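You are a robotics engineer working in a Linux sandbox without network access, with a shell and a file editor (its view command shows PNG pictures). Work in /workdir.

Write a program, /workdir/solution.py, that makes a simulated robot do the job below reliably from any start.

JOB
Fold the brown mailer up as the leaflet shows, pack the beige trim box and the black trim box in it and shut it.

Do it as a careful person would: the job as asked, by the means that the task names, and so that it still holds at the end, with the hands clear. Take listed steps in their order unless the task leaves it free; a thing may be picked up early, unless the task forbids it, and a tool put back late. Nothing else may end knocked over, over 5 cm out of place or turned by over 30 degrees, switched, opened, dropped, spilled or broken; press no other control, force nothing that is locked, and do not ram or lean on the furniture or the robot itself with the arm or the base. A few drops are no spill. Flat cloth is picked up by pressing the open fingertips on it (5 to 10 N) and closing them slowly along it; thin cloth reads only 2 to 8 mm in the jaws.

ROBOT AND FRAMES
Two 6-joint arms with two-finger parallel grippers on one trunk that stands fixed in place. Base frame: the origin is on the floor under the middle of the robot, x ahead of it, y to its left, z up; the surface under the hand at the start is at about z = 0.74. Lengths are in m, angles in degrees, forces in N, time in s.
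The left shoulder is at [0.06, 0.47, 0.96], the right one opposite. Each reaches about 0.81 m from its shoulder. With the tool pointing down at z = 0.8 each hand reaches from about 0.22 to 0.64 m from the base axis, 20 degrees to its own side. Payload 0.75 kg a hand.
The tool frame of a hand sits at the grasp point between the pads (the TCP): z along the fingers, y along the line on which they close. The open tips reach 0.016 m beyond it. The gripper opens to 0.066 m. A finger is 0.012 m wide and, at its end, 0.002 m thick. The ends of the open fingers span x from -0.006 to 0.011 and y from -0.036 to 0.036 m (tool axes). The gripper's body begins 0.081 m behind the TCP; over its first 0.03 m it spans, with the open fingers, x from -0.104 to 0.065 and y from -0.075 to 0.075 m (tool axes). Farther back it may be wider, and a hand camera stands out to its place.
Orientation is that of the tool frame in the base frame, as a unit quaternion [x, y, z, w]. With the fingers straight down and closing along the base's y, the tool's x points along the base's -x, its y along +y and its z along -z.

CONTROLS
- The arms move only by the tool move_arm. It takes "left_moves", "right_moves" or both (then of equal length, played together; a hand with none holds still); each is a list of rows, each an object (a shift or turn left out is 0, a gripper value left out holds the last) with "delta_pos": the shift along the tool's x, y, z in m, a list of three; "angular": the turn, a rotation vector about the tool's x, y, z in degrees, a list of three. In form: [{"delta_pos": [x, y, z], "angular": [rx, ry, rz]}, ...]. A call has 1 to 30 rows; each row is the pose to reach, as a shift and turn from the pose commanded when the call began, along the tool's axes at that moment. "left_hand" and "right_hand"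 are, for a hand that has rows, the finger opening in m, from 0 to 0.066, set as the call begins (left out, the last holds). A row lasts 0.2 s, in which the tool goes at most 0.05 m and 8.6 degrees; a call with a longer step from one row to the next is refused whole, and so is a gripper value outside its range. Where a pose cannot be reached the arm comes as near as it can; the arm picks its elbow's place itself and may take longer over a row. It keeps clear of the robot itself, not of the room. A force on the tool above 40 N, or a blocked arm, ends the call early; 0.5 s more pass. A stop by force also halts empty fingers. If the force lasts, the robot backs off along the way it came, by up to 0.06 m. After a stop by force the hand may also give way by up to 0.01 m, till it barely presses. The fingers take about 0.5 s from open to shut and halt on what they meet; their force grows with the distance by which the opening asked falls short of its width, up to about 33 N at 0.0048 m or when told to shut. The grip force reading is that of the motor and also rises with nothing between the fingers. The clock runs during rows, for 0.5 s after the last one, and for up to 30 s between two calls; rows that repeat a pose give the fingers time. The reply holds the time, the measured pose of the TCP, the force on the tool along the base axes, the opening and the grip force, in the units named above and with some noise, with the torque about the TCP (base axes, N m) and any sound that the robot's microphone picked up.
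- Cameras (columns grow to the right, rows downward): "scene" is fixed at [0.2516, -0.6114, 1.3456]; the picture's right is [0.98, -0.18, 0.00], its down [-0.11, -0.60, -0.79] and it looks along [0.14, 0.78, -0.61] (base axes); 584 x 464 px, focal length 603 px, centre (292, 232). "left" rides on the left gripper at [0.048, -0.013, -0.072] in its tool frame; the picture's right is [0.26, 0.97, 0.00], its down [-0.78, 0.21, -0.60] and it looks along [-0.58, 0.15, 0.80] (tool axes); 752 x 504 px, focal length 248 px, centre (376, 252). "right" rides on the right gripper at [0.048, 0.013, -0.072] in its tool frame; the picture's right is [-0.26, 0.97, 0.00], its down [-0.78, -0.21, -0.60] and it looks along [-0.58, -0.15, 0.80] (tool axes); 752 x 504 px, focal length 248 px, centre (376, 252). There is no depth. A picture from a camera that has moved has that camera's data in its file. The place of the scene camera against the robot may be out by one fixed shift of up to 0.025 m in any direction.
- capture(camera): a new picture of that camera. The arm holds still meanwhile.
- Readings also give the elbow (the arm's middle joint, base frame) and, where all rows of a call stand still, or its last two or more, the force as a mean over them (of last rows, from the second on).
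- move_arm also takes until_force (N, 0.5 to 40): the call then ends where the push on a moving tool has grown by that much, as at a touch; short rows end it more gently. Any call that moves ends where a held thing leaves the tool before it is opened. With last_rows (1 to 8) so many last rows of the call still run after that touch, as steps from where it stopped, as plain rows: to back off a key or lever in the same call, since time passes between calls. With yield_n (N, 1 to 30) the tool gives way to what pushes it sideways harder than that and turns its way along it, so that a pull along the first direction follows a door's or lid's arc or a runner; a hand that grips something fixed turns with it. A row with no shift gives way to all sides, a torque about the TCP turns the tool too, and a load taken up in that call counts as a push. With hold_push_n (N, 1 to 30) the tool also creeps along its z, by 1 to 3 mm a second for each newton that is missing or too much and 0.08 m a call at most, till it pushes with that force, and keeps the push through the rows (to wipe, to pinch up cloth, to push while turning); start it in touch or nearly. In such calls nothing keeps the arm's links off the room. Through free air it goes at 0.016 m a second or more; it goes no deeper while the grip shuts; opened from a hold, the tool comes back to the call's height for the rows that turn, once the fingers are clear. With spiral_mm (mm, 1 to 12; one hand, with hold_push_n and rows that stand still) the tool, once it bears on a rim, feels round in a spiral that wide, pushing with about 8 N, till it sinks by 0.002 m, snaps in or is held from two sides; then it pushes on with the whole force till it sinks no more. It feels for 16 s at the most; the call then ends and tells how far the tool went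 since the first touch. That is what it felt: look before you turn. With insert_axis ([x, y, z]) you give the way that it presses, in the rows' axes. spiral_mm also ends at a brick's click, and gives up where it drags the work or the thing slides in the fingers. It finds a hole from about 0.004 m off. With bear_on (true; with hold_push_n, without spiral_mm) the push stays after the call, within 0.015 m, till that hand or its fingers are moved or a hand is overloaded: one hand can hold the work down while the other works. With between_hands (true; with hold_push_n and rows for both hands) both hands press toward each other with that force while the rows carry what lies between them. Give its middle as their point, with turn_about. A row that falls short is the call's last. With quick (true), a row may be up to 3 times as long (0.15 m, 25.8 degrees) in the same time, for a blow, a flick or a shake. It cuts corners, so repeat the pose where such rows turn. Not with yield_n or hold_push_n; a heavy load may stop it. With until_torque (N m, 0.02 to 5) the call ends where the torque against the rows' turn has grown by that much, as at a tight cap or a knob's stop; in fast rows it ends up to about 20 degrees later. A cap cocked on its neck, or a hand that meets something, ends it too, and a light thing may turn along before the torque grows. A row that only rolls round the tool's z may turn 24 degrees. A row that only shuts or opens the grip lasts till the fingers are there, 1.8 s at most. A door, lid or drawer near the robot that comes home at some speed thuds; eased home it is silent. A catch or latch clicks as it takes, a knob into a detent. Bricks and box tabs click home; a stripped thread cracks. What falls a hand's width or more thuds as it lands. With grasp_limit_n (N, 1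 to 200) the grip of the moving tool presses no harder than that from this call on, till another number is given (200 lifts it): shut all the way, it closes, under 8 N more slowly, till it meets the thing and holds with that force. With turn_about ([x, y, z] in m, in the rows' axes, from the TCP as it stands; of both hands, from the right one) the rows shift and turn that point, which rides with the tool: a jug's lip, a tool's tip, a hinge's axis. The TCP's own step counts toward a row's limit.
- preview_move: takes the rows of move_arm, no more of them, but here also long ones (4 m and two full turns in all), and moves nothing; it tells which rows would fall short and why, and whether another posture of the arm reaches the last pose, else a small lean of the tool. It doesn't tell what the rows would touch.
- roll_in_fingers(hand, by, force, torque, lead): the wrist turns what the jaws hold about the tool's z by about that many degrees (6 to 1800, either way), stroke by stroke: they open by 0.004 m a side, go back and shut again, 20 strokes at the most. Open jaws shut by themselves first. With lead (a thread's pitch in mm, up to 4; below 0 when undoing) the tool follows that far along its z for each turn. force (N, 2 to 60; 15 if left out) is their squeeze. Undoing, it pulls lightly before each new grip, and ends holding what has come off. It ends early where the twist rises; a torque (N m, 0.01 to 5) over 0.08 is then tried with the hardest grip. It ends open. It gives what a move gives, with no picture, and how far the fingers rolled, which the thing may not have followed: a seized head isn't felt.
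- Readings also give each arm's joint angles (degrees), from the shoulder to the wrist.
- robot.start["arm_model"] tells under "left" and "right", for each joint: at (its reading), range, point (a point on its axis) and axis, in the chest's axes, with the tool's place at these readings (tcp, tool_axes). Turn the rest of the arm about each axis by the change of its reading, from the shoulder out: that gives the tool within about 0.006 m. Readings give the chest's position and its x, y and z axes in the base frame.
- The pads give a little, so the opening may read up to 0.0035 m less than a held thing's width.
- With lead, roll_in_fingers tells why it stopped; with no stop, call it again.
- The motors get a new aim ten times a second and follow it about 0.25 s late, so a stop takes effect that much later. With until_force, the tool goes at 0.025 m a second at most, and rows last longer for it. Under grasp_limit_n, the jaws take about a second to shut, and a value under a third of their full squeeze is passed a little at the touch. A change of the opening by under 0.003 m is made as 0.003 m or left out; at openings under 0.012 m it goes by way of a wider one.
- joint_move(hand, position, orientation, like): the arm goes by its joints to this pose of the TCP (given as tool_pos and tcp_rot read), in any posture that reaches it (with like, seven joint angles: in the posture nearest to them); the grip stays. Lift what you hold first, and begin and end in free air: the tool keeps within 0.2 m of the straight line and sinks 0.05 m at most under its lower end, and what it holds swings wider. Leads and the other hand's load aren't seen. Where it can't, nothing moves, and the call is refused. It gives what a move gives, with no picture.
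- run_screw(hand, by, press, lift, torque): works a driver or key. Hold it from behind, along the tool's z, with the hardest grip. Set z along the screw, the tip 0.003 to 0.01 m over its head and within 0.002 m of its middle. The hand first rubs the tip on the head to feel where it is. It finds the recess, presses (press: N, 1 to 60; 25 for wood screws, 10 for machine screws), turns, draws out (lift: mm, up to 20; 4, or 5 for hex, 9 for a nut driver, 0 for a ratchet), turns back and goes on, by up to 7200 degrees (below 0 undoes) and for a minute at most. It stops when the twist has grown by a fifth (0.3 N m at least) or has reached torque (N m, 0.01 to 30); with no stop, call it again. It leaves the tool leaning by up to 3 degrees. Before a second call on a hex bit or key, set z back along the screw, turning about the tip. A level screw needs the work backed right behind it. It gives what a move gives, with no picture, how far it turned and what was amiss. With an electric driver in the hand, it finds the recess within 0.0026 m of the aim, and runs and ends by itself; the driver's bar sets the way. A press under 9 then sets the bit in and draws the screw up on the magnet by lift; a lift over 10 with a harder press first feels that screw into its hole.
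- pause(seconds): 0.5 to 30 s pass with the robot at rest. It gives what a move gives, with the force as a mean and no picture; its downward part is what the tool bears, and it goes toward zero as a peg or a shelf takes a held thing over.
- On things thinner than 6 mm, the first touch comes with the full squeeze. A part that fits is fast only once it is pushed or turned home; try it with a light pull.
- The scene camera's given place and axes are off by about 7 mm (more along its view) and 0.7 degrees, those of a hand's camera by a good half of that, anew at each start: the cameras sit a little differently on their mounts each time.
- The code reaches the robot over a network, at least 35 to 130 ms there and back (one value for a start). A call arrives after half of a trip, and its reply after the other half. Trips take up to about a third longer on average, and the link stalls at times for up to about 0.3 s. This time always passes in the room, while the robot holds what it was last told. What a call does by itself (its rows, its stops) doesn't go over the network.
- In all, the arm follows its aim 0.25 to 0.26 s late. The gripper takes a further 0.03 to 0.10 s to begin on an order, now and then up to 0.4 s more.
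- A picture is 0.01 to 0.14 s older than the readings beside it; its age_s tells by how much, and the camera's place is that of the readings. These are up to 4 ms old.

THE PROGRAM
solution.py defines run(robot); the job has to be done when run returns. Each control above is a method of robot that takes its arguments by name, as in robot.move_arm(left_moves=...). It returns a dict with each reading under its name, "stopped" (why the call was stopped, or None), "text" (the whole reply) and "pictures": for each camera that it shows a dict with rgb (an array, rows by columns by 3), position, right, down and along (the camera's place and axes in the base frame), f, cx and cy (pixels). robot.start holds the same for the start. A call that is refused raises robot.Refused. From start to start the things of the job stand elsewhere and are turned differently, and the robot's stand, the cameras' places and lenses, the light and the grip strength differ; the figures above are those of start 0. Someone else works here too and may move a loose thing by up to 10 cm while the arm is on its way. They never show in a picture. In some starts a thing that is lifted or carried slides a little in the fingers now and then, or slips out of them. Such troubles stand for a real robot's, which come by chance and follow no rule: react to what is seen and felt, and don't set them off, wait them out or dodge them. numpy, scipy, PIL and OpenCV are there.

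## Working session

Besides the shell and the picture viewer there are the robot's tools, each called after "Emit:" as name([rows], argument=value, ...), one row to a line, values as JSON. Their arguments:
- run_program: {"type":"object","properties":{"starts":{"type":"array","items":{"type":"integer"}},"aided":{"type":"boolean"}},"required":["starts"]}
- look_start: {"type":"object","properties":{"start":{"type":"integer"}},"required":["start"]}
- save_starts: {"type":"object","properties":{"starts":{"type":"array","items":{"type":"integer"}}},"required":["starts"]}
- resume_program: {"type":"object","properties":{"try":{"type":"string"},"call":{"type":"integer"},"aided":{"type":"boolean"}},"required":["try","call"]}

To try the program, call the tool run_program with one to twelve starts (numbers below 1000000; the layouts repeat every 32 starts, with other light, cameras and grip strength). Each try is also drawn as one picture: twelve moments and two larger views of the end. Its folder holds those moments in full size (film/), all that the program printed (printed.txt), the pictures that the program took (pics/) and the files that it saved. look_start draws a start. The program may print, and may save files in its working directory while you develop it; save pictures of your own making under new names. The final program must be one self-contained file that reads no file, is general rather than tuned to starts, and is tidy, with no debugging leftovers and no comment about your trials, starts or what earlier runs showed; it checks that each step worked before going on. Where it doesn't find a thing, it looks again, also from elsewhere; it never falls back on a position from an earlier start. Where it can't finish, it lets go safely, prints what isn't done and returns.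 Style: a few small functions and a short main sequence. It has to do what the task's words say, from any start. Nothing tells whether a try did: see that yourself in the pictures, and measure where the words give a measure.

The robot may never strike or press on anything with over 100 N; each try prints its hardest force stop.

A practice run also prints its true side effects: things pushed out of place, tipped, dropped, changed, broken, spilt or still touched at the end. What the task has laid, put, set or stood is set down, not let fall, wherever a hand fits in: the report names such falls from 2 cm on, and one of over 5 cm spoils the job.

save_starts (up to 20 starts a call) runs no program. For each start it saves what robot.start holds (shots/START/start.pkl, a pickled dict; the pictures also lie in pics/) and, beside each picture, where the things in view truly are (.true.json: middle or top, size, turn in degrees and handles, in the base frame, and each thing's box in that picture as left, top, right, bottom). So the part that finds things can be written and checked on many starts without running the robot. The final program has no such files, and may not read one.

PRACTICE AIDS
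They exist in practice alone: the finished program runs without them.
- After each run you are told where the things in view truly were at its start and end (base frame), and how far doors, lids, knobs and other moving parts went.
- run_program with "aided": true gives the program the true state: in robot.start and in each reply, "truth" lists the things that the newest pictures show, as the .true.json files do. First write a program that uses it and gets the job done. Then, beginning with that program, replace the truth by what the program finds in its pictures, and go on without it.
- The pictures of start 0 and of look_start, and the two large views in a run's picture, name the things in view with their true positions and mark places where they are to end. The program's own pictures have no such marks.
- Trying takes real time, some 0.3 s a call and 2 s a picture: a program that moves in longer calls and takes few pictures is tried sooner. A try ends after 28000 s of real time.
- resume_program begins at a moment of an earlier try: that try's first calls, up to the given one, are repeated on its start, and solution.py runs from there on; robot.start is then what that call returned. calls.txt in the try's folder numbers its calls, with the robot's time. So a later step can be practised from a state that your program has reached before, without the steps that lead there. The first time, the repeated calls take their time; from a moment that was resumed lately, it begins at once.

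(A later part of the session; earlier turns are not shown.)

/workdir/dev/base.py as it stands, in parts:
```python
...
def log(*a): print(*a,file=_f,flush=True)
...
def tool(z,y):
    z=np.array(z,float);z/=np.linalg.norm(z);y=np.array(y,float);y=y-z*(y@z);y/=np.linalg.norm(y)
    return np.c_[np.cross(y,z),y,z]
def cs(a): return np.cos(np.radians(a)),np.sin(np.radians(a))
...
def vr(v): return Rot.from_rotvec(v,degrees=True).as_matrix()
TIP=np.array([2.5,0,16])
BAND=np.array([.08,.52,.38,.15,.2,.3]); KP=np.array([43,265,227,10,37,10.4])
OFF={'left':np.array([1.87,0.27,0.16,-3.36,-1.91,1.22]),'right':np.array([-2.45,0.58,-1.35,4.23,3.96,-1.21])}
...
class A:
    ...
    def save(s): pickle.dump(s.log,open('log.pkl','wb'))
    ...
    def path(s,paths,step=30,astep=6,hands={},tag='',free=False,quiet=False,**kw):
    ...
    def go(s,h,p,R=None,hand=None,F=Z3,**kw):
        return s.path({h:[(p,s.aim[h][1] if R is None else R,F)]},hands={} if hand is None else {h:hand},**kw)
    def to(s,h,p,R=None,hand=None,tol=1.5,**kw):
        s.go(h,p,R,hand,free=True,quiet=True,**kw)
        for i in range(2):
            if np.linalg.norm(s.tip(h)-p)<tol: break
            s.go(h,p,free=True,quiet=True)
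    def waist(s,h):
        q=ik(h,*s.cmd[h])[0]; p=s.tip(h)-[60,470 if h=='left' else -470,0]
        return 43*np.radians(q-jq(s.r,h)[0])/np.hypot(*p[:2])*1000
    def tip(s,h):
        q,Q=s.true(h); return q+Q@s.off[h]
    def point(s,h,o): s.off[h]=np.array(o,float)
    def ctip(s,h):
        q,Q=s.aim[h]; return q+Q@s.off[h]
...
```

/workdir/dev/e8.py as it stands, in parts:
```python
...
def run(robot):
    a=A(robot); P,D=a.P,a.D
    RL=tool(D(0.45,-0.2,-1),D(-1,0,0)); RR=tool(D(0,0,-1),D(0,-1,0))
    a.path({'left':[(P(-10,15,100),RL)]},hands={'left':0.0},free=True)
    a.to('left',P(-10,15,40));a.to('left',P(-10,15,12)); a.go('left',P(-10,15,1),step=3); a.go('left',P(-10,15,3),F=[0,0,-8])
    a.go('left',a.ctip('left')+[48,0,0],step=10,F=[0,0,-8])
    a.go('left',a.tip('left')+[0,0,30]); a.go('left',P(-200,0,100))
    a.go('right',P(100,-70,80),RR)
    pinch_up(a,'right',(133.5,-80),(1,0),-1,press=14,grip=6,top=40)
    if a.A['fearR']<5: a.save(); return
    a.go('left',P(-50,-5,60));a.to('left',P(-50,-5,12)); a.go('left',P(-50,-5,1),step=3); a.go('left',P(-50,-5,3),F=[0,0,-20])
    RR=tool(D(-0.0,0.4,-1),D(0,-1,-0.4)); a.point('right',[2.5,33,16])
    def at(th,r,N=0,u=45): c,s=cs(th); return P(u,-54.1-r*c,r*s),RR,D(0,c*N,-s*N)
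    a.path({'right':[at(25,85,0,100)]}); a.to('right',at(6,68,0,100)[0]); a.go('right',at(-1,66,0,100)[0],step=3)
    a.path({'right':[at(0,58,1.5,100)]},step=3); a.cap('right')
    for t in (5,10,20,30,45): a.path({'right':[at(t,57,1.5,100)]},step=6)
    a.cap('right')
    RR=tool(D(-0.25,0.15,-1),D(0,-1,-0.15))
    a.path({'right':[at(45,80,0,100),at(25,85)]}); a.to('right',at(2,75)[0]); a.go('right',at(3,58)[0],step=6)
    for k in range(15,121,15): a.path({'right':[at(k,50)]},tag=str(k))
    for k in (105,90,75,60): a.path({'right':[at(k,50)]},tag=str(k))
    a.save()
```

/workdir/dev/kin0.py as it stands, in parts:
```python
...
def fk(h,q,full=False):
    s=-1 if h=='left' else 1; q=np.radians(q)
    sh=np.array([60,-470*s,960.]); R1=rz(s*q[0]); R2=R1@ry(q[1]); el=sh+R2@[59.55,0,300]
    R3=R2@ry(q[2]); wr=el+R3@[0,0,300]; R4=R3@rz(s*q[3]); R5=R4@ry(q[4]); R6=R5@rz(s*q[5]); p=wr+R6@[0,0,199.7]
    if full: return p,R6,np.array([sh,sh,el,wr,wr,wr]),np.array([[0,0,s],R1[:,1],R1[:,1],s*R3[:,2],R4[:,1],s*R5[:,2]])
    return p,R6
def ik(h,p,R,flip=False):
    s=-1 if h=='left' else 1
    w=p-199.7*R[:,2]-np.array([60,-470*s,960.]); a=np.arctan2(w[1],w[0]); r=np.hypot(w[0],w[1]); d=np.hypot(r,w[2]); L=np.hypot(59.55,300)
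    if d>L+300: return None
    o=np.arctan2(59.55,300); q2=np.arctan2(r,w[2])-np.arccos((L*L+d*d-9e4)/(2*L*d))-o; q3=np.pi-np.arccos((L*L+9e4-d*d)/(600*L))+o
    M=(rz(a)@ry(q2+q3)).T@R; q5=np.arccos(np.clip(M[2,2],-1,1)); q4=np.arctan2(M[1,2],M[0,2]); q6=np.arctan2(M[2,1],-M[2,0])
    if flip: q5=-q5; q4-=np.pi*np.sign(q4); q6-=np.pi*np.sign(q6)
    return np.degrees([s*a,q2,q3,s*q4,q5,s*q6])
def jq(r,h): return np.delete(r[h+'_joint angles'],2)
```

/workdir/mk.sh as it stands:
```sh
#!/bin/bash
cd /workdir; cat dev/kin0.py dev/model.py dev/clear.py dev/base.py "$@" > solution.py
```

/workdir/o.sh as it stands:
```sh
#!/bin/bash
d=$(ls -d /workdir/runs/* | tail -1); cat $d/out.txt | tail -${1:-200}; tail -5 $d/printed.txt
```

```bash
cd /workdir; cat > t8.py <<'E'
import sys; sys.path.insert(0,'dev')
from kin0 import *
import pickle,glob
np.set_printoptions(suppress=True,precision=3,linewidth=200)
X=[];Y=[];Q=[]
for f in sorted(glob.glob('runs/01[3-6]*/log.pkl')+glob.glob('runs/008*/log.pkl')):
    L,M=pickle.load(open(f,'rb'))
    for m in M:
        h=m['h'];r=m['r'];q=jq(r,h)
        if r['stopped']: continue
        qc=min((ik(h,*m['cmd'],fl) for fl in (0,1)),key=lambda a:abs(a-q).sum())
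        p,R,o,ax=fk(h,q,True)
        tau=np.cross(ax,(p-o)/1000)@np.array(r[h+'_wrist_force'])+ax@np.array(r[h+'_torque'])
        X.append(qc-q);Y.append(-tau);Q.append(q)
X=np.array(X);Y=np.array(Y);Q=np.array(Q)
for j in range(6):
    A=np.c_[np.radians(X[:,j]),np.ones(len(X))]; c=np.linalg.lstsq(A,Y[:,j],rcond=None)[0]
    print(j,c,'res',np.std(A@c-Y[:,j]),'std',Y[:,j].std(),'dq range',X[:,j].min(),X[:,j].max())
E
python3 t8.py
```

```text
0 [56.372 -0.098] res 0.416033962586034 std 0.6088518428025445 dq range -0.76465619803718 2.2096713540061756
1 [94.4    0.531] res 1.3857813679130926 std 1.983999772923034 dq range -2.050885368919676 1.7712962303708153
2 [151.413  -0.698] res 1.5121176942590222 std 2.1175588978216133 dq range -1.791145317069791 1.0434000891386432
3 [3.618 0.03 ] res 0.26843587288617515 std 0.2713564325829025 dq range -1.139740706807146 1.872140697339585
4 [37.645 -0.198] res 1.2312529012853939 std 1.25694059164483 dq range -1.5675917473998169 0.3491389130696305
5 [2.638 0.017] res 0.061096595531078476 std 0.06603309530361141 dq range -1.4204657708495958 1.2018890963107598
```

```bash
cd /workdir; cat > dev/e9.py <<'E'
def run(robot):
    a=A(robot); P,D=a.P,a.D; out=[]
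    global KP; KP=np.array([50,265,227,30,37,30.])
    h='left'; p=np.array([330,290,740.])
    for z,y,off,g in (((0,-0.5,-1),(0,1,0),TIP,0),((0.4,0,-1),(0,1,0),TIP,0),((0,0,-1),(1,0,0.2),(2.5,-33,16),66),((-0.3,0.2,-1),(0,1,0),TIP,0)):
        R=tool(z,y); a.point(h,off)
        a.to(h,p+[0,0,40],R,g); a.to(h,p+[0,0,10]); a.go(h,p+[0,0,-1],step=3,quiet=True)
        for F in ((0,0,-6),(0,0,-12),(0,0,-20),(0,0,-26),(6,0,-26),(-6,0,-26),(0,6,-26),(0,-6,-26),(0,0,-14),(0,0,-4)):
            a.go(h,p,F=F,quiet=True); out.append((a.cmd[h],{k:v for k,v in a.r.items() if k not in('pictures','truth')},a.off[h],F,a.bias[h].copy(),a.dir[h].copy(),a.q[h].copy()))
        a.go(h,p+[0,0,40],quiet=True)
    pickle.dump(out,open('k.pkl','wb'))
E
./mk.sh dev/e9.py
```

```text
(no output)
```

Emit:
run_program(starts=[18], aided=true)

```text
start 18: the program ran to its end; ended at 87 s after 65 calls; force stops 0; side effects: none; picture: runs/025_start18/film.png
truly, at the start (base frame, m): brown mailer middle [0.35, 0.003, 0.741], turned -99.0 degrees; trim box middle [0.355, -0.294, 0.75], turned -82.0 degrees; brown mailer inside top [0.354, 0.003, 0.743], turned -99.0 degrees; trim box middle [0.471, -0.305, 0.75], turned 148.0 degrees; brown mailer front wall middle [0.265, 0.017, 0.741], turned to 0.0 degrees (shut 90.0, open 0.0); brown mailer back wall middle [0.434, -0.01, 0.741], turned to -0.0 degrees (shut 90.0, open 0.0); brown mailer left outer wall middle [0.368, 0.122, 0.741], turned to -0.0 degrees (shut 90.0, open 0.0); brown mailer right outer wall middle [0.331, -0.115, 0.741], turned to -0.0 degrees (shut 90.0, open 0.0); brown mailer left front ear middle [0.283, 0.124, 0.741], turned to -0.0 degrees (shut 90.0, open 0.0); brown mailer left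 back ear middle [0.449, 0.098, 0.741], turned to 0.0 degrees (shut 90.0, open 0.0); brown mailer right front ear middle [0.25, -0.091, 0.741], turned to -0.0 degrees (shut 90.0, open 0.0); brown mailer right back ear middle [0.416, -0.117, 0.741], turned to 0.0 degrees (shut 90.0, open 0.0); brown mailer left wall top middle [0.373, 0.156, 0.741], turned to 0.0 degrees (shut 90.0, open 0.0); brown mailer right wall top middle [0.326, -0.15, 0.741], turned to 0.0 degrees (shut 90.0, open 0.0); brown mailer lid middle [0.517, -0.023, 0.741], turned to -0.0 degrees (shut 90.0, open 0.0); brown mailer left inner wall middle [0.379, 0.19, 0.741], turned to 0.0 degrees (shut 90.0, open 0.0)
truly, at the end (base frame, m): brown mailer middle [0.35, 0.003, 0.741], turned -99.0 degrees; trim box middle [0.355, -0.294, 0.75], turned -82.0 degrees; brown mailer inside top [0.354, 0.003, 0.743], turned -99.0 degrees; trim box middle [0.471, -0.305, 0.75], turned 148.0 degrees; brown mailer left inner wall middle [0.379, 0.19, 0.741], turned to 0.0 degrees (shut 90.0, open 0.0); brown mailer left wall top middle [0.373, 0.156, 0.741], turned to 0.0 degrees (shut 90.0, open 0.0); leather swatch middle [0.323, 0.44, 0.758], turned -90.0 degrees; leather swatch middle [0.401, 0.44, 0.758], turned -90.0 degrees; brown mailer left outer wall middle [0.368, 0.122, 0.741], turned to -0.0 degrees (shut 90.0, open 0.0); brown mailer left front ear middle [0.283, 0.124, 0.741], turned to -0.0 degrees (shut 90.0, open 0.0); swatch rest middle [0.44, 0.44, 0.748], turned -90.0 degrees; leather swatch middle [0.479, 0.44, 0.758], turned -90.0 degrees; brown mailer left back ear middle [0.449, 0.098, 0.741], turned to 0.0 degrees (shut 90.0, open 0.0); leather swatch middle [0.557, 0.44, 0.758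], turned -90.0 degrees; brown mailer front wall middle [0.265, 0.017, 0.741], turned to 0.0 degrees (shut 90.0, open 0.0); brown mailer left lid wing middle [0.533, 0.076, 0.741], turned to 0.0 degrees (shut 90.0, open 0.0)
truly, parts that move: brown mailer front wall turns from 90 (shut) to 0 (open) degrees: 0 at the start, 0 to 0 on the way, 0 at the end; brown mailer back wall turns from 90 (shut) to 0 (open) degrees: -0 at the start, -0 to -0 on the way, -0 at the end; brown mailer left outer wall turns from 90 (shut) to 0 (open) degrees: -0 at the start, -0 to -0 on the way, -0 at the end; brown mailer right outer wall turns from 90 (shut) to 0 (open) degrees: -0 at the start, -0 to -0 on the way, -0 at the end; brown mailer left front ear turns from 90 (shut) to 0 (open) degrees: -0 at the start, -0 to -0 on the way, -0 at the end; brown mailer left back ear turns from 90 (shut) to 0 (open) degrees: 0 at the start, 0 to 0 on the way, 0 at the end; brown mailer right front ear turns from 90 (shut) to 0 (open) degrees: -0 at the start, -0 to -0 on the way, -0 at the end; brown mailer right back ear turns from 90 (shut) to 0 (open) degrees: 0 at the start, 0 to 0 on the way, 0 at the end
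```

```bash
cd /workdir; cat > t8.py <<'E'
import sys; sys.path.insert(0,'dev')
from kin0 import *
import pickle,glob
np.set_printoptions(suppress=True,precision=2,linewidth=200)
h='left'
for i,(cmd,r,off,F,bias,d,qd) in enumerate(pickle.load(open(sorted(glob.glob('runs/*/k.pkl'))[-1],'rb'))):
    q=jq(r,h); qc=min((ik(h,*cmd,fl) for fl in (0,1)),key=lambda a:abs(a-q).sum())
    p,R,o,ax=fk(h,q,True); Fr=np.array(r[h+'_wrist_force']); Tr=np.array(r[h+'_torque'])
    tau=-(np.cross(ax,(p-o)/1000)@Fr+ax@Tr); tf=np.cross(ax,(p+R@off-o)/1000)@np.array(F)
    if i%10 in (0,2,3,4,5,6,7) and i<30: print(F,Fr,'dq',qc-q,'tau',tau,'tf',tf)
E
python3 t8.py
```

```text
(0, 0, -6) [3.1 0.2 5.3] dq [-0.01  0.48  0.49 -2.98 -1.09  2.25] tau [ 0.53  2.27  2.09 -0.38 -0.02  0.04] tf [ 0.    1.9   0.86 -0.23 -0.45 -0.01]
(0, 0, -20) [ 1.3  0.2 25.4] dq [-0.31  1.62  1.15 -3.5  -1.93  1.66] tau [ 0.3   8.    3.92 -1.11 -1.86 -0.21] tf [ 0.    6.34  2.89 -0.75 -1.45 -0.02]
(0, 0, -26) [-0.9 -0.6 29.9] dq [-0.41  2.13  1.36 -3.7  -2.44  1.72] tau [-0.32  9.08  3.76 -1.15 -2.58 -0.18] tf [ 0.    8.25  3.78 -0.97 -1.86 -0.03]
(6, 0, -26) [-10.4  -4.1  17.9] dq [-2.31  1.01 -0.18 -2.21 -3.33  1.02] tau [-3.06  3.54 -1.77 -0.26 -3.79 -0.16] tf [-1.09  7.02  1.1  -0.51 -2.72 -0.03]
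(-6, 0, -26) [ 9.2 -3.5 19.9] dq [ 0.53  2.6   1.94 -3.68 -0.25  1.32] tau [ 0.9   8.44  7.53 -1.74 -0.1  -0.16] tf [ 1.08  9.47  6.48 -1.4  -0.88 -0.03]
(0, 6, -26) [ -3.4 -11.3  20.9] dq [-2.83  1.65  0.81 -3.61 -3.23  1.44] tau [-3.64  6.38  2.76 -1.46 -3.69 -0.28] tf [-1.67  8.6   4.57 -1.36 -2.6  -0.04]
(0, -6, -26) [-0.4  8.8 19. ] dq [ 1.14  1.2   0.19 -2.39 -0.35  1.89] tau [ 2.25  5.21  1.24  0.06 -0.22  0.02] tf [ 1.67  7.89  3.02 -0.56 -1.   -0.02]
(0, 0, -6) [-2.7  1.5 14.5] dq [-0.11  1.2   0.34  1.05  0.03 -1.25] tau [ 0.04  3.85  0.8   0.08 -0.74 -0.02] tf [ 0.    1.9   0.97  0.13 -0.21  0.  ]
(0, 0, -20) [-3.8  4.  22.7] dq [ 0.19  2.27  0.91  0.85 -0.27 -0.35] tau [ 0.54  5.92  0.96  0.19 -1.47  0.02] tf [ 0.    6.35  3.26  0.42 -0.65  0.  ]
(0, 0, -26) [-2.4  4.  28.1] dq [ 0.39  2.69  1.06  1.37 -0.36 -0.65] tau [ 0.75  7.8   2.28  0.39 -1.72  0.05] tf [ 0.    8.25  4.23  0.54 -0.84  0.  ]
(6, 0, -26) [-12.4   2.5  21.8] dq [-1.    1.66 -0.14  0.61  0.81 -1.05] tau [-1.53  4.48 -1.81 -0.25 -0.07  0.1 ] tf [-0.99  7.28  2.05  0.21 -0.47  0.  ]
(-6, 0, -26) [ 4.   9.  31.4] dq [ 1.73  2.9   1.59  2.22 -1.14 -1.75] tau [ 3.1   9.27  3.66  0.76 -3.06  0.09] tf [ 0.98  9.25  6.42  0.87 -1.21 -0.  ]
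(0, 6, -26) [-4.5 -6.1 25.1] dq [-1.62  2.84  1.57  1.21  1.66 -1.18] tau [-2.4   8.    4.27  0.26  0.86 -0.08] tf [-1.67  9.11  6.12  0.66  0.38 -0.01]
(0, -6, -26) [-1.1 15.8 21.6] dq [ 2.25  1.45 -0.3   1.33 -2.09 -1.61] tau [ 4.07  4.33 -1.97  0.22 -3.84  0.18] tf [ 1.66  7.4   2.33  0.43 -2.07  0.02]
(0, 0, -6) [ 2.3 -1.9 12.7] dq [-0.16  0.78  0.48 -1.38 -0.09  0.94] tau [-0.24  4.42  2.78 -0.2  -0.14  0.05] tf [ 0.    1.93  0.82 -0.08 -0.21 -0.  ]
(0, 0, -20) [-3.6  1.4 24. ] dq [-0.16  2.06  0.79 -1.56 -0.23  0.84] tau [-0.15  7.07  1.72 -0.33 -1.44 -0.09] tf [ 0.    6.44  2.76 -0.27 -0.67 -0.02]
(0, 0, -26) [ 2.1 -1.6 31.8] dq [-0.16  2.48  1.   -1.66 -0.41  0.84] tau [-0.02 10.52  5.32 -0.47 -0.77 -0.13] tf [ 0.    8.38  3.6  -0.35 -0.86 -0.02]
(6, 0, -26) [-10.6  -0.5  26. ] dq [-1.53  1.29 -0.36 -2.4  -1.92  0.76] tau [-1.92  5.98 -1.01 -1.   -3.28 -0.17] tf [-1.07  7.25  1.18 -0.68 -2.   -0.03]
(-6, 0, -26) [ 8.9  1.2 22.2] dq [ 1.2   2.73  1.5  -0.82  1.51  1.43] tau [1.83 8.97 6.64 0.59 1.14 0.1 ] tf [ 1.07  9.47  5.97 -0.01  0.26 -0.02]
(0, 6, -26) [-2.1 -8.3 23.4] dq [-2.15  2.19  0.86 -3.06  0.53  0.3 ] tau [-2.53  8.06  4.3  -1.61 -0.34 -0.37] tf [-1.62  9.02  4.95 -1.17 -0.29 -0.22]
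(0, -6, -26) [-1.1 10.4 23.2] dq [ 1.72  1.3  -0.12  0.14 -1.44  1.66] tau [ 2.47  5.9   0.16  1.28 -2.24  0.44] tf [ 1.62  7.74  2.24  0.49 -1.44  0.18]
```

```bash
cd /workdir; sed -i 's/KP=np.array(\[43,265,227,10,37,10.4\])/KP=np.array([80,230,235,50,70,28.])/; s/return 43\*np.radians/return 80*np.radians/' dev/base.py
sed -i "s/a.ctip('left')+\[48,0,0\],step=10,F=\[0,0,-8\]/a.ctip('left')+[52,0,0],step=10,F=[4,0,-8]/; s/RR=tool(D(-0.0,0.4,-1),D(0,-1,-0.4))/RR=tool(D(-0.0,0.25,-1),D(0,-1,-0.25))/" dev/e8.py; ./mk.sh dev/e8.py
```

```text
(no output)
```

Emit:
run_program(starts=[18], aided=true)

```text
start 18: the program ran to its end; ended at 74 s after 52 calls; force stops 0; side effects: ml box is still touched; picture: runs/026_start18/film.png
truly, at the start (base frame, m): brown mailer middle [0.35, 0.003, 0.741], turned -99.0 degrees; trim box middle [0.355, -0.294, 0.75], turned -82.0 degrees; brown mailer inside top [0.354, 0.003, 0.743], turned -99.0 degrees; trim box middle [0.471, -0.305, 0.75], turned 148.0 degrees; brown mailer front wall middle [0.265, 0.017, 0.741], turned to 0.0 degrees (shut 90.0, open 0.0); brown mailer back wall middle [0.434, -0.01, 0.741], turned to -0.0 degrees (shut 90.0, open 0.0); brown mailer left outer wall middle [0.368, 0.122, 0.741], turned to -0.0 degrees (shut 90.0, open 0.0); brown mailer right outer wall middle [0.331, -0.115, 0.741], turned to -0.0 degrees (shut 90.0, open 0.0); brown mailer left front ear middle [0.283, 0.124, 0.741], turned to -0.0 degrees (shut 90.0, open 0.0); brown mailer left back ear middle [0.449, 0.098, 0.741], turned to 0.0 degrees (shut 90.0, open 0.0); brown mailer right front ear middle [0.25, -0.091, 0.741], turned to -0.0 degrees (shut 90.0, open 0.0); brown mailer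 right back ear middle [0.416, -0.117, 0.741], turned to 0.0 degrees (shut 90.0, open 0.0); brown mailer left wall top middle [0.373, 0.156, 0.741], turned to 0.0 degrees (shut 90.0, open 0.0); brown mailer right wall top middle [0.326, -0.15, 0.741], turned to 0.0 degrees (shut 90.0, open 0.0); brown mailer lid middle [0.517, -0.023, 0.741], turned to -0.0 degrees (shut 90.0, open 0.0); brown mailer left inner wall middle [0.379, 0.19, 0.741], turned to 0.0 degrees (shut 90.0, open 0.0)
truly, at the end (base frame, m): brown mailer middle [0.396, 0.002, 0.741], turned -100.0 degrees; trim box middle [0.355, -0.294, 0.75], turned -82.0 degrees; brown mailer inside top [0.4, 0.001, 0.743], turned -100.0 degrees; trim box middle [0.471, -0.305, 0.75], turned 148.0 degrees; brown mailer left outer wall middle [0.417, 0.12, 0.742], turned to 0.0 degrees (shut 90.0, open 0.0); brown mailer front wall middle [0.313, 0.017, 0.742], turned to 0.3 degrees (shut 90.0, open 0.0); brown mailer right front ear middle [0.295, -0.089, 0.75], turned to 21.5 degrees (shut 90.0, open 0.0); brown mailer left wall top middle [0.423, 0.155, 0.742], turned to 0.0 degrees (shut 90.0, open 0.0); brown mailer left front ear middle [0.332, 0.124, 0.742], turned to 0.0 degrees (shut 90.0, open 0.0); brown mailer left back ear middle [0.498, 0.095, 0.742], turned to 0.0 degrees (shut 90.0, open 0.0); brown mailer right outer wall middle [0.376, -0.116, 0.742], turned to 0.0 degrees (shut 90.0, open 0.0); brown mailer back wall middle [0.481, -0.013, 0.741], turned to 0.0 degrees (shut 90.0, open 0.0); brown mailer left inner wall middle [0.429, 0.188, 0.742], turned to 0.0 degrees (shut 90.0, open 0.0); brown mailer right wall top middle [0.37, -0.15, 0.742], turned to -0.0 degrees (shut 90.0, open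 0.0); brown mailer right back ear middle [0.46, -0.12, 0.742], turned to 0.0 degrees (shut 90.0, open 0.0); brown mailer right inner wall middle [0.364, -0.184, 0.742], turned to -0.0 degrees (shut 90.0, open 0.0)
truly, parts that move: brown mailer front wall turns from 90 (shut) to 0 (open) degrees: 0 at the start, 0 to 9.1 on the way, 0.3 at the end; brown mailer back wall turns from 90 (shut) to 0 (open) degrees: -0 at the start, -0 to -0 on the way, 0 at the end; brown mailer left outer wall turns from 90 (shut) to 0 (open) degrees: -0 at the start, -0 to -0 on the way, 0 at the end; brown mailer right outer wall turns from 90 (shut) to 0 (open) degrees: -0 at the start, -0 to 0.1 on the way, 0 at the end; brown mailer left front ear turns from 90 (shut) to 0 (open) degrees: -0 at the start, -0 to -0 on the way, 0 at the end; brown mailer left back ear turns from 90 (shut) to 0 (open) degrees: 0 at the start, 0 to 0 on the way, 0 at the end; brown mailer right front ear turns from 90 (shut) to 0 (open) degrees: -0 at the start, -0 to 48.3 on the way, 21.5 at the end; brown mailer right back ear turns from 90 (shut) to 0 (open) degrees: 0 at the start, 0 to 0 on the way, 0 at the end
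```

```bash
cd /workdir; ./o.sh | cut -c1-200 | tail -n +3
```

```text
#5  l (-11 16 3) e(0 1 -0) F(-2 -4 10) W-0.0 M=350,2,741/-99 | 
#6  l (-13 22 3) e(3 -2 0) F(-1 -9 9) W-4.3 M=392,-1,741/-100 | 
#7  l (-13 21 28) e(-1 0 -5) F(3 6 -4) W0.6 M=394,0,742/-100 | 
#8  l (-199 -0 97) e(1 -0 -3) F(2 9 -3) W0.2  | 
#9  r (102 -68 78) e(2 2 -2) F(8 -2 1) W0.0  | 
#16 press r (88 -80 -0) e(-0 0 -2) F(-3 1 13) W0.1 g65.0  | r.f+/front:-0 r.f-/fearR:4
#17 shut r (86 -79 0) e(-0 0 -2) F(-1 1 13) W0.1 g60.6 M=393,-2,742/-100 | r.f+/front:-1 r.f-/fearR:-1
#18 up r (75 -80 -0) e(1 -1 -3) F(12 -4 18) W1.0 g54.7 fearR=48 M=393,-1,742/-100 | r.f+/front:-1 r.f-/fearR:0
#19 cap right  
#20 open r (78 -80 3) e(-1 0 0) F(5 -2 3) W1.0 g64.8 fearR=21 M=395,3,742/-100 | r.f+/front:-0
#21  r (78 -82 40) e(-1 -1 -3) F(-8 2 -4) W-0.1 M=396,3,742/-100 | 
#22  l (-50 -6 61) e(-0 -1 1) F(-6 -8 2) W0.6  | 
#25  l (-51 -7 3) e(-1 -2 2) F(-6 -9 4) W0.3  | 
#26  l (-52 -5 3) e(-1 -0 -0) F(-2 -1 24) W0.3 M=396,2,741/-100 | 
#27  r (100 -130 33) e(0 1 -3) F(-7 2 -4) W1.0  | r.rail/trunk:20
#29  r (96 -120 0) e(-4 0 1) F(4 -1 3) W-0.3  | r.rail/trunk:17
#30  r (99 -114 -1) e(-1 -2 -1) F(8 -5 4) W-2.1 fearR=19 | r.rail/trunk:23 r.f+/fearR:-0
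#31 cap right  
#32  r (99 -114 1) e(-1 -3 -4) F(-3 -1 -6) W-2.5 front=2 fearR=20 | r.rail/trunk:24 r.f+/fearR:-0
#33  r (99 -114 6) e(-1 -3 -4) F(-2 -2 -8) W-2.8 front=5 fearR=26 | r.rail/trunk:25 r.f+/fearR:0
#34  r (101 -113 14) e(1 -5 -6) F(-2 -3 -7) W-2.8 front=9 fearR=34 | r.f+/fearR:-0
#35  r (102 -101 26) e(2 2 -3) F(-0 -1 -4) W0.4 front=0 fearR=22 | 
#36  r (102 -95 36) e(2 -0 -5) F(-1 -0 -5) W-0.7  | 
#37 cap right  
#38  r (47 -129 35) e(2 2 -1) F(8 -2 2) W0.9  | 
#40  r (45 -112 3) e(0 0 -0) F(7 -3 3) W0.0  | r.f+/front:-0
#41 15 r (47 -103 8) e(2 -1 -5) F(0 -0 -6) W-0.4  | r.f+/front:4
#42 30 r (46 -99 21) e(1 -1 -4) F(-0 -1 -5) W-0.4  | 
#43 45 r (47 -90 32) e(2 -1 -4) F(-0 -1 -5) W0.1  | 
#44 60 r (46 -81 38) e(1 -2 -5) F(0 -0 -5) W-0.5  | 
#45 75 r (46 -68 45) e(1 -1 -4) F(3 -2 -2) W-0.1  | 
#46 90 r (45 -54 50) e(0 -0 0) F(7 -4 1) W0.0  | 
#47 105 r (46 -42 48) e(1 -1 -1) F(9 -4 1) W-0.0  | 
#48 120 r (45 -30 43) e(0 -1 0) F(8 -4 2) W0.0  | 
#49 105 r (48 -40 43) e(3 1 -5) F(-9 3 -3) W1.2  | 
#50 90 r (46 -53 44) e(1 1 -6) F(-9 4 -4) W0.7  | 
#51 75 r (46 -66 44) e(1 1 -4) F(-10 4 -4) W0.3  | 
#52 60 r (46 -78 38) e(1 1 -5) F(-9 4 -5) W0.8  | 
```

```bash
cd /workdir; cat > dev/e8.py <<'E'
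def pinch_up(a,h,edge,e,sg,press=15,grip=7,top=35,lean=0,gap=5,astep=8):
    """edge (u,v), outward direction e; sg: sign of the tool's y at the outer finger"""
    P,D=a.P,a.D; e3=D(*e,0); ax=np.cross(e3,[0,0,1]); c,s=cs(lean)
    R0=tool(-s*ax-[0,0,c],sg*e3); R0=vr(-ax*2.3)@R0
    a.point(h,[2.5,-sg*17,16]); at=P(*edge,0)+e3*(gap-50)
    a.to(h,at+[0,0,30],R0,66); a.to(h,at+[0,0,10]); a.go(h,at,step=3,quiet=True)
    a.go(h,at+[0,0,2],F=[0,0,-press],quiet=True)
    a.path({h:[(a.ctip(h),R0,[0,0,-press])]*3},hands={h:0},grasp_limit_n=grip,tag=f'shut {press} {grip} {top} {gap} {astep}'); log(a.r[h+'_gripper_force'])
    g=a.r[h+'_opening']*1000; a.point(h,[2.5,-sg*g/2,16]); b=a.ctip(h)
    a.go(h,b,vr(ax*top)@R0,F=[0,0,-press],tag=f'up',astep=astep,quick=astep>8); log(a.r[h+'_gripper_force'])
    a.go(h,b,F=[0,0,-2],hand=66,quiet=True); a.go(h,b+[0,0,40],R0)
def run(robot):
    a=A(robot); P,D=a.P,a.D
    RL=tool(D(0.45,-0.2,-1),D(-1,0,0)); RR=tool(D(0,0,-1),D(0,-1,0))
    a.path({'left':[(P(-10,15,100),RL)]},hands={'left':0.0},free=True)
    a.to('left',P(-10,15,40));a.to('left',P(-10,15,12)); a.go('left',P(-10,15,1),step=3); a.go('left',P(-10,15,3),F=[0,0,-8])
    a.go('left',a.ctip('left')+[32,0,0],step=10,F=[4,0,-8])
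    a.go('left',a.tip('left')+[0,0,30]); a.go('left',P(-200,0,100))
    a.go('right',P(60,-70,80),RR)
    for press,grip,top,gap,astep in ((15,7,10,5,8),(22,12,10,5,8),(15,7,20,5,20),(22,12,20,5,20),(22,12,20,12,20),(26,18,30,5,20)):
        pinch_up(a,'right',(40,-116.5),(0,-1),1,press,grip,top,0,gap,astep); log('set',a.A['front'])
        if a.A['front']>5: break
    if a.A['front']<3: a.save(); return
    a.go('left',P(-50,-5,60));a.to('left',P(-50,-5,12)); a.go('left',P(-50,-5,1),step=3); a.go('left',P(-50,-5,3),F=[0,0,-22])
    RR=tool(D(-0.25,0.15,-1),D(0,-1,-0.15)); a.point('right',[2.5,33,16])
    def at(th,r,N=0,u=45): c,s=cs(th); return P(u,-54.1-r*c,r*s),RR,D(0,c*N,-s*N)
    a.path({'right':[at(25,85)]}); a.to('right',at(8,70)[0]); a.go('right',at(0,68)[0],step=3); a.path({'right':[at(0,60,5)]},step=4)
    for k in range(15,121,15): a.path({'right':[at(k,50,5*(k<50))]},tag=str(k))
    for k in (105,90,75,60): a.path({'right':[at(k,50)]},tag=str(k))
    a.save()
E
./mk.sh dev/e8.py
```

```text
(no output)
```

Emit:
run_program(starts=[18], aided=true)

```text
start 18: the program ran to its end; ended at 128 s after 82 calls; force stops 0; side effects: ml box is still touched; picture: runs/027_start18/film.png
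truly, at the start (base frame, m): brown mailer middle [0.35, 0.003, 0.741], turned -99.0 degrees; trim box middle [0.355, -0.294, 0.75], turned -82.0 degrees; brown mailer inside top [0.354, 0.003, 0.743], turned -99.0 degrees; trim box middle [0.471, -0.305, 0.75], turned 148.0 degrees; brown mailer front wall middle [0.265, 0.017, 0.741], turned to 0.0 degrees (shut 90.0, open 0.0); brown mailer back wall middle [0.434, -0.01, 0.741], turned to -0.0 degrees (shut 90.0, open 0.0); brown mailer left outer wall middle [0.368, 0.122, 0.741], turned to -0.0 degrees (shut 90.0, open 0.0); brown mailer right outer wall middle [0.331, -0.115, 0.741], turned to -0.0 degrees (shut 90.0, open 0.0); brown mailer left front ear middle [0.283, 0.124, 0.741], turned to -0.0 degrees (shut 90.0, open 0.0); brown mailer left back ear middle [0.449, 0.098, 0.741], turned to 0.0 degrees (shut 90.0, open 0.0); brown mailer right front ear middle [0.25, -0.091, 0.741], turned to -0.0 degrees (shut 90.0, open 0.0); brown mailer right back ear middle [0.416, -0.117, 0.741], turned to 0.0 degrees (shut 90.0, open 0.0); brown mailer left wall top middle [0.373, 0.156, 0.741], turned to 0.0 degrees (shut 90.0, open 0.0); brown mailer right wall top middle [0.326, -0.15, 0.741], turned to 0.0 degrees (shut 90.0, open 0.0); brown mailer lid middle [0.517, -0.023, 0.741], turned to -0.0 degrees (shut 90.0, open 0.0); brown mailer left inner wall middle [0.379, 0.19, 0.741], turned to 0.0 degrees (shut 90.0, open 0.0)
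truly, at the end (base frame, m): brown mailer middle [0.376, 0.004, 0.741], turned -101.0 degrees; trim box middle [0.355, -0.294, 0.75], turned -82.0 degrees; brown mailer inside top [0.38, 0.004, 0.743], turned -101.0 degrees; trim box middle [0.471, -0.305, 0.75], turned 148.0 degrees; brown mailer front wall middle [0.292, 0.02, 0.746], turned to 7.4 degrees (shut 90.0, open 0.0); brown mailer left outer wall middle [0.398, 0.122, 0.742], turned to 0.2 degrees (shut 90.0, open 0.0); brown mailer right front ear middle [0.273, -0.087, 0.745], turned to 0.1 degrees (shut 90.0, open 0.0); brown mailer left back ear middle [0.478, 0.096, 0.742], turned to 0.0 degrees (shut 90.0, open 0.0); brown mailer left wall top middle [0.404, 0.157, 0.742], turned to 0.0 degrees (shut 90.0, open 0.0); brown mailer left front ear middle [0.313, 0.127, 0.745], turned to 0.1 degrees (shut 90.0, open 0.0); brown mailer back wall middle [0.46, -0.011, 0.741], turned to -0.0 degrees (shut 90.0, open 0.0); brown mailer right outer wall middle [0.354, -0.113, 0.742], turned to 0.1 degrees (shut 90.0, open 0.0); brown mailer left inner wall middle [0.41, 0.19, 0.742], turned to -0.0 degrees (shut 90.0, open 0.0); brown mailer right wall top middle [0.347, -0.148, 0.742], turned to -0.0 degrees (shut 90.0, open 0.0); brown mailer left lid wing middle [0.561, 0.072, 0.742], turned to 0.0 degrees (shut 90.0, open 0.0); brown mailer right inner wall middle [0.341, -0.181, 0.742], turned to -0.0 degrees (shut 90.0, open 0.0)
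truly, parts that move: brown mailer front wall turns from 90 (shut) to 0 (open) degrees: 0 at the start, 0 to 31.2 on the way, 7.4 at the end; brown mailer back wall turns from 90 (shut) to 0 (open) degrees: -0 at the start, -0.9 to -0 on the way, -0 at the end; brown mailer left outer wall turns from 90 (shut) to 0 (open) degrees: -0 at the start, -0 to 0.2 on the way, 0.2 at the end; brown mailer right outer wall turns from 90 (shut) to 0 (open) degrees: -0 at the start, -0 to 0.3 on the way, 0.1 at the end; brown mailer left front ear turns from 90 (shut) to 0 (open) degrees: -0 at the start, -0 to 0.1 on the way, 0.1 at the end; brown mailer left back ear turns from 90 (shut) to 0 (open) degrees: 0 at the start, 0 to 0 on the way, 0 at the end; brown mailer right front ear turns from 90 (shut) to 0 (open) degrees: -0 at the start, -0 to 0.1 on the way, 0.1 at the end; brown mailer right back ear turns from 90 (shut) to 0 (open) degrees: 0 at the start, 0 to 0 on the way, 0 at the end
```

```bash
cd /workdir; ./o.sh | cut -c1-200 | tail -n +7
```

```text
#9  r (62 -69 77) e(2 1 -3) F(9 -2 1) W-0.1  | 
#18 shut 15 7 10 5 8 r (39 -69 -0) e(0 2 -2) F(-2 -0 18) W0.7 g60.9 M=375,0,742/-100 | r.f+/front:-1 r.f-/front:-0
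7.2
#19 up r (39 -55 0) e(1 2 -2) F(4 -1 16) W0.4 g60.9 front=10 | r.f+/front:-1 r.f-/front:0
6.9
#21  r (39 -59 40) e(-0 -1 -3) F(-10 3 -3) W0.8 front=0 M=376,0,742/-100 | 
set 0.0
#28 shut 22 12 10 5 8 r (39 -70 -1) e(-1 1 -3) F(-8 3 25) W1.2 g61.3 M=375,0,742/-100 | r.f+/front:0 r.f-/front:0
12.3
#29 up r (39 -55 -0) e(-1 2 -3) F(6 -1 23) W0.5 g61.2 front=10 | r.f+/front:-0 r.f-/front:0
11.7
#31  r (39 -58 37) e(-1 -1 -6) F(-11 3 -3) W0.9 front=0 M=376,0,742/-100 | 
set 0.0
#38 shut 15 7 20 5 20 r (40 -69 -1) e(-0 1 -3) F(-6 3 17) W1.2 g61.5 M=375,0,742/-100 | r.f+/front:0 r.f-/front:0
5.5
#39 up r (42 -49 -2) e(2 6 -4) F(8 -3 3) W2.1 g38.4 stopped in row 1 (right hand): the held thing left the tool; the commanded pose is now the measured one M=373,0,742/-100 | r.f-/front:-1
0.1
#41  r (37 -64 40) e(-4 -5 -2) F(-10 3 -4) W0.3 M=377,1,742/-100 | 
set 0.1
#48 shut 22 12 20 5 20 r (42 -69 -1) e(2 2 -3) F(-6 1 23) W0.5 g61.4  | r.f+/front:0 r.f-/front:0
12.2
#49 up r (42 -55 0) e(2 3 -2) F(8 -3 24) W-0.6 g61.0 front=19 M=377,1,741/-100 | r.f+/front:-1 r.f-/front:0
11.2
#51  r (42 -59 39) e(0 -1 -4) F(-12 2 -3) W0.1 front=3 M=378,2,742/-100 | 
set 2.7
#59 shut 22 12 20 12 20 r (40 -74 -1) e(2 4 -3) F(-0 2 21) W1.6 g53.7 front=1 M=377,1,742/-100 t1 | r.f+/front:1 r.f-/front:0
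12.2
#60 up r (40 -53 -3) e(2 11 -5) F(-1 4 17) W3.0 g31.2 M=373,1,742/-100 t1 | r.f-/front:-1
0.1
#62  r (42 -67 41) e(-1 -1 -2) F(-10 3 -3) W0.2 front=2 M=376,4,742/-101 | 
set 2.4
#71 shut 26 18 30 5 20 r (41 -69 -1) e(1 1 -3) F(-5 0 28) W-0.1 g60.6 M=375,4,742/-101 | r.f+/front:0 r.f-/front:0
15.1
#72 up r (41 -56 1) e(1 2 -1) F(9 -3 29) W-1.0 g59.5 front=31 M=375,4,741/-101 | r.f+/front:-1 r.f-/front:-0
12.4
#74  r (40 -59 40) e(-0 -1 -3) F(-11 4 -4) W0.0 front=7 M=376,4,742/-101 | 
set 7.4
#75  l (-48 -6 57) e(2 -1 -3) F(-5 -9 1) W0.4  | l.cam/r.d405:19
#79  l (-50 -4 6) e(1 1 5) F(-2 -5 3) W0.6  | 
#80  l (-50 -4 3) e(0 1 -0) F(3 8 22) W0.3 M=376,4,741/-101 | 
#81  r (46 -129 35) e(1 3 -1) F(-9 3 -4) W0.9  | r.rail/trunk:17
#82  r (43 -125 21) e(-2 -2 12) F(1 -1 3) W-1.2 right hand out of reach, approached as far as the arm can: row 1 (row 1: the arm would meet the robot's body; short by 0.007 m and 0.0 degrees)  | r.rai
[ 68.67  35.29  98.83 -13.84  27.57  -5.08]
```

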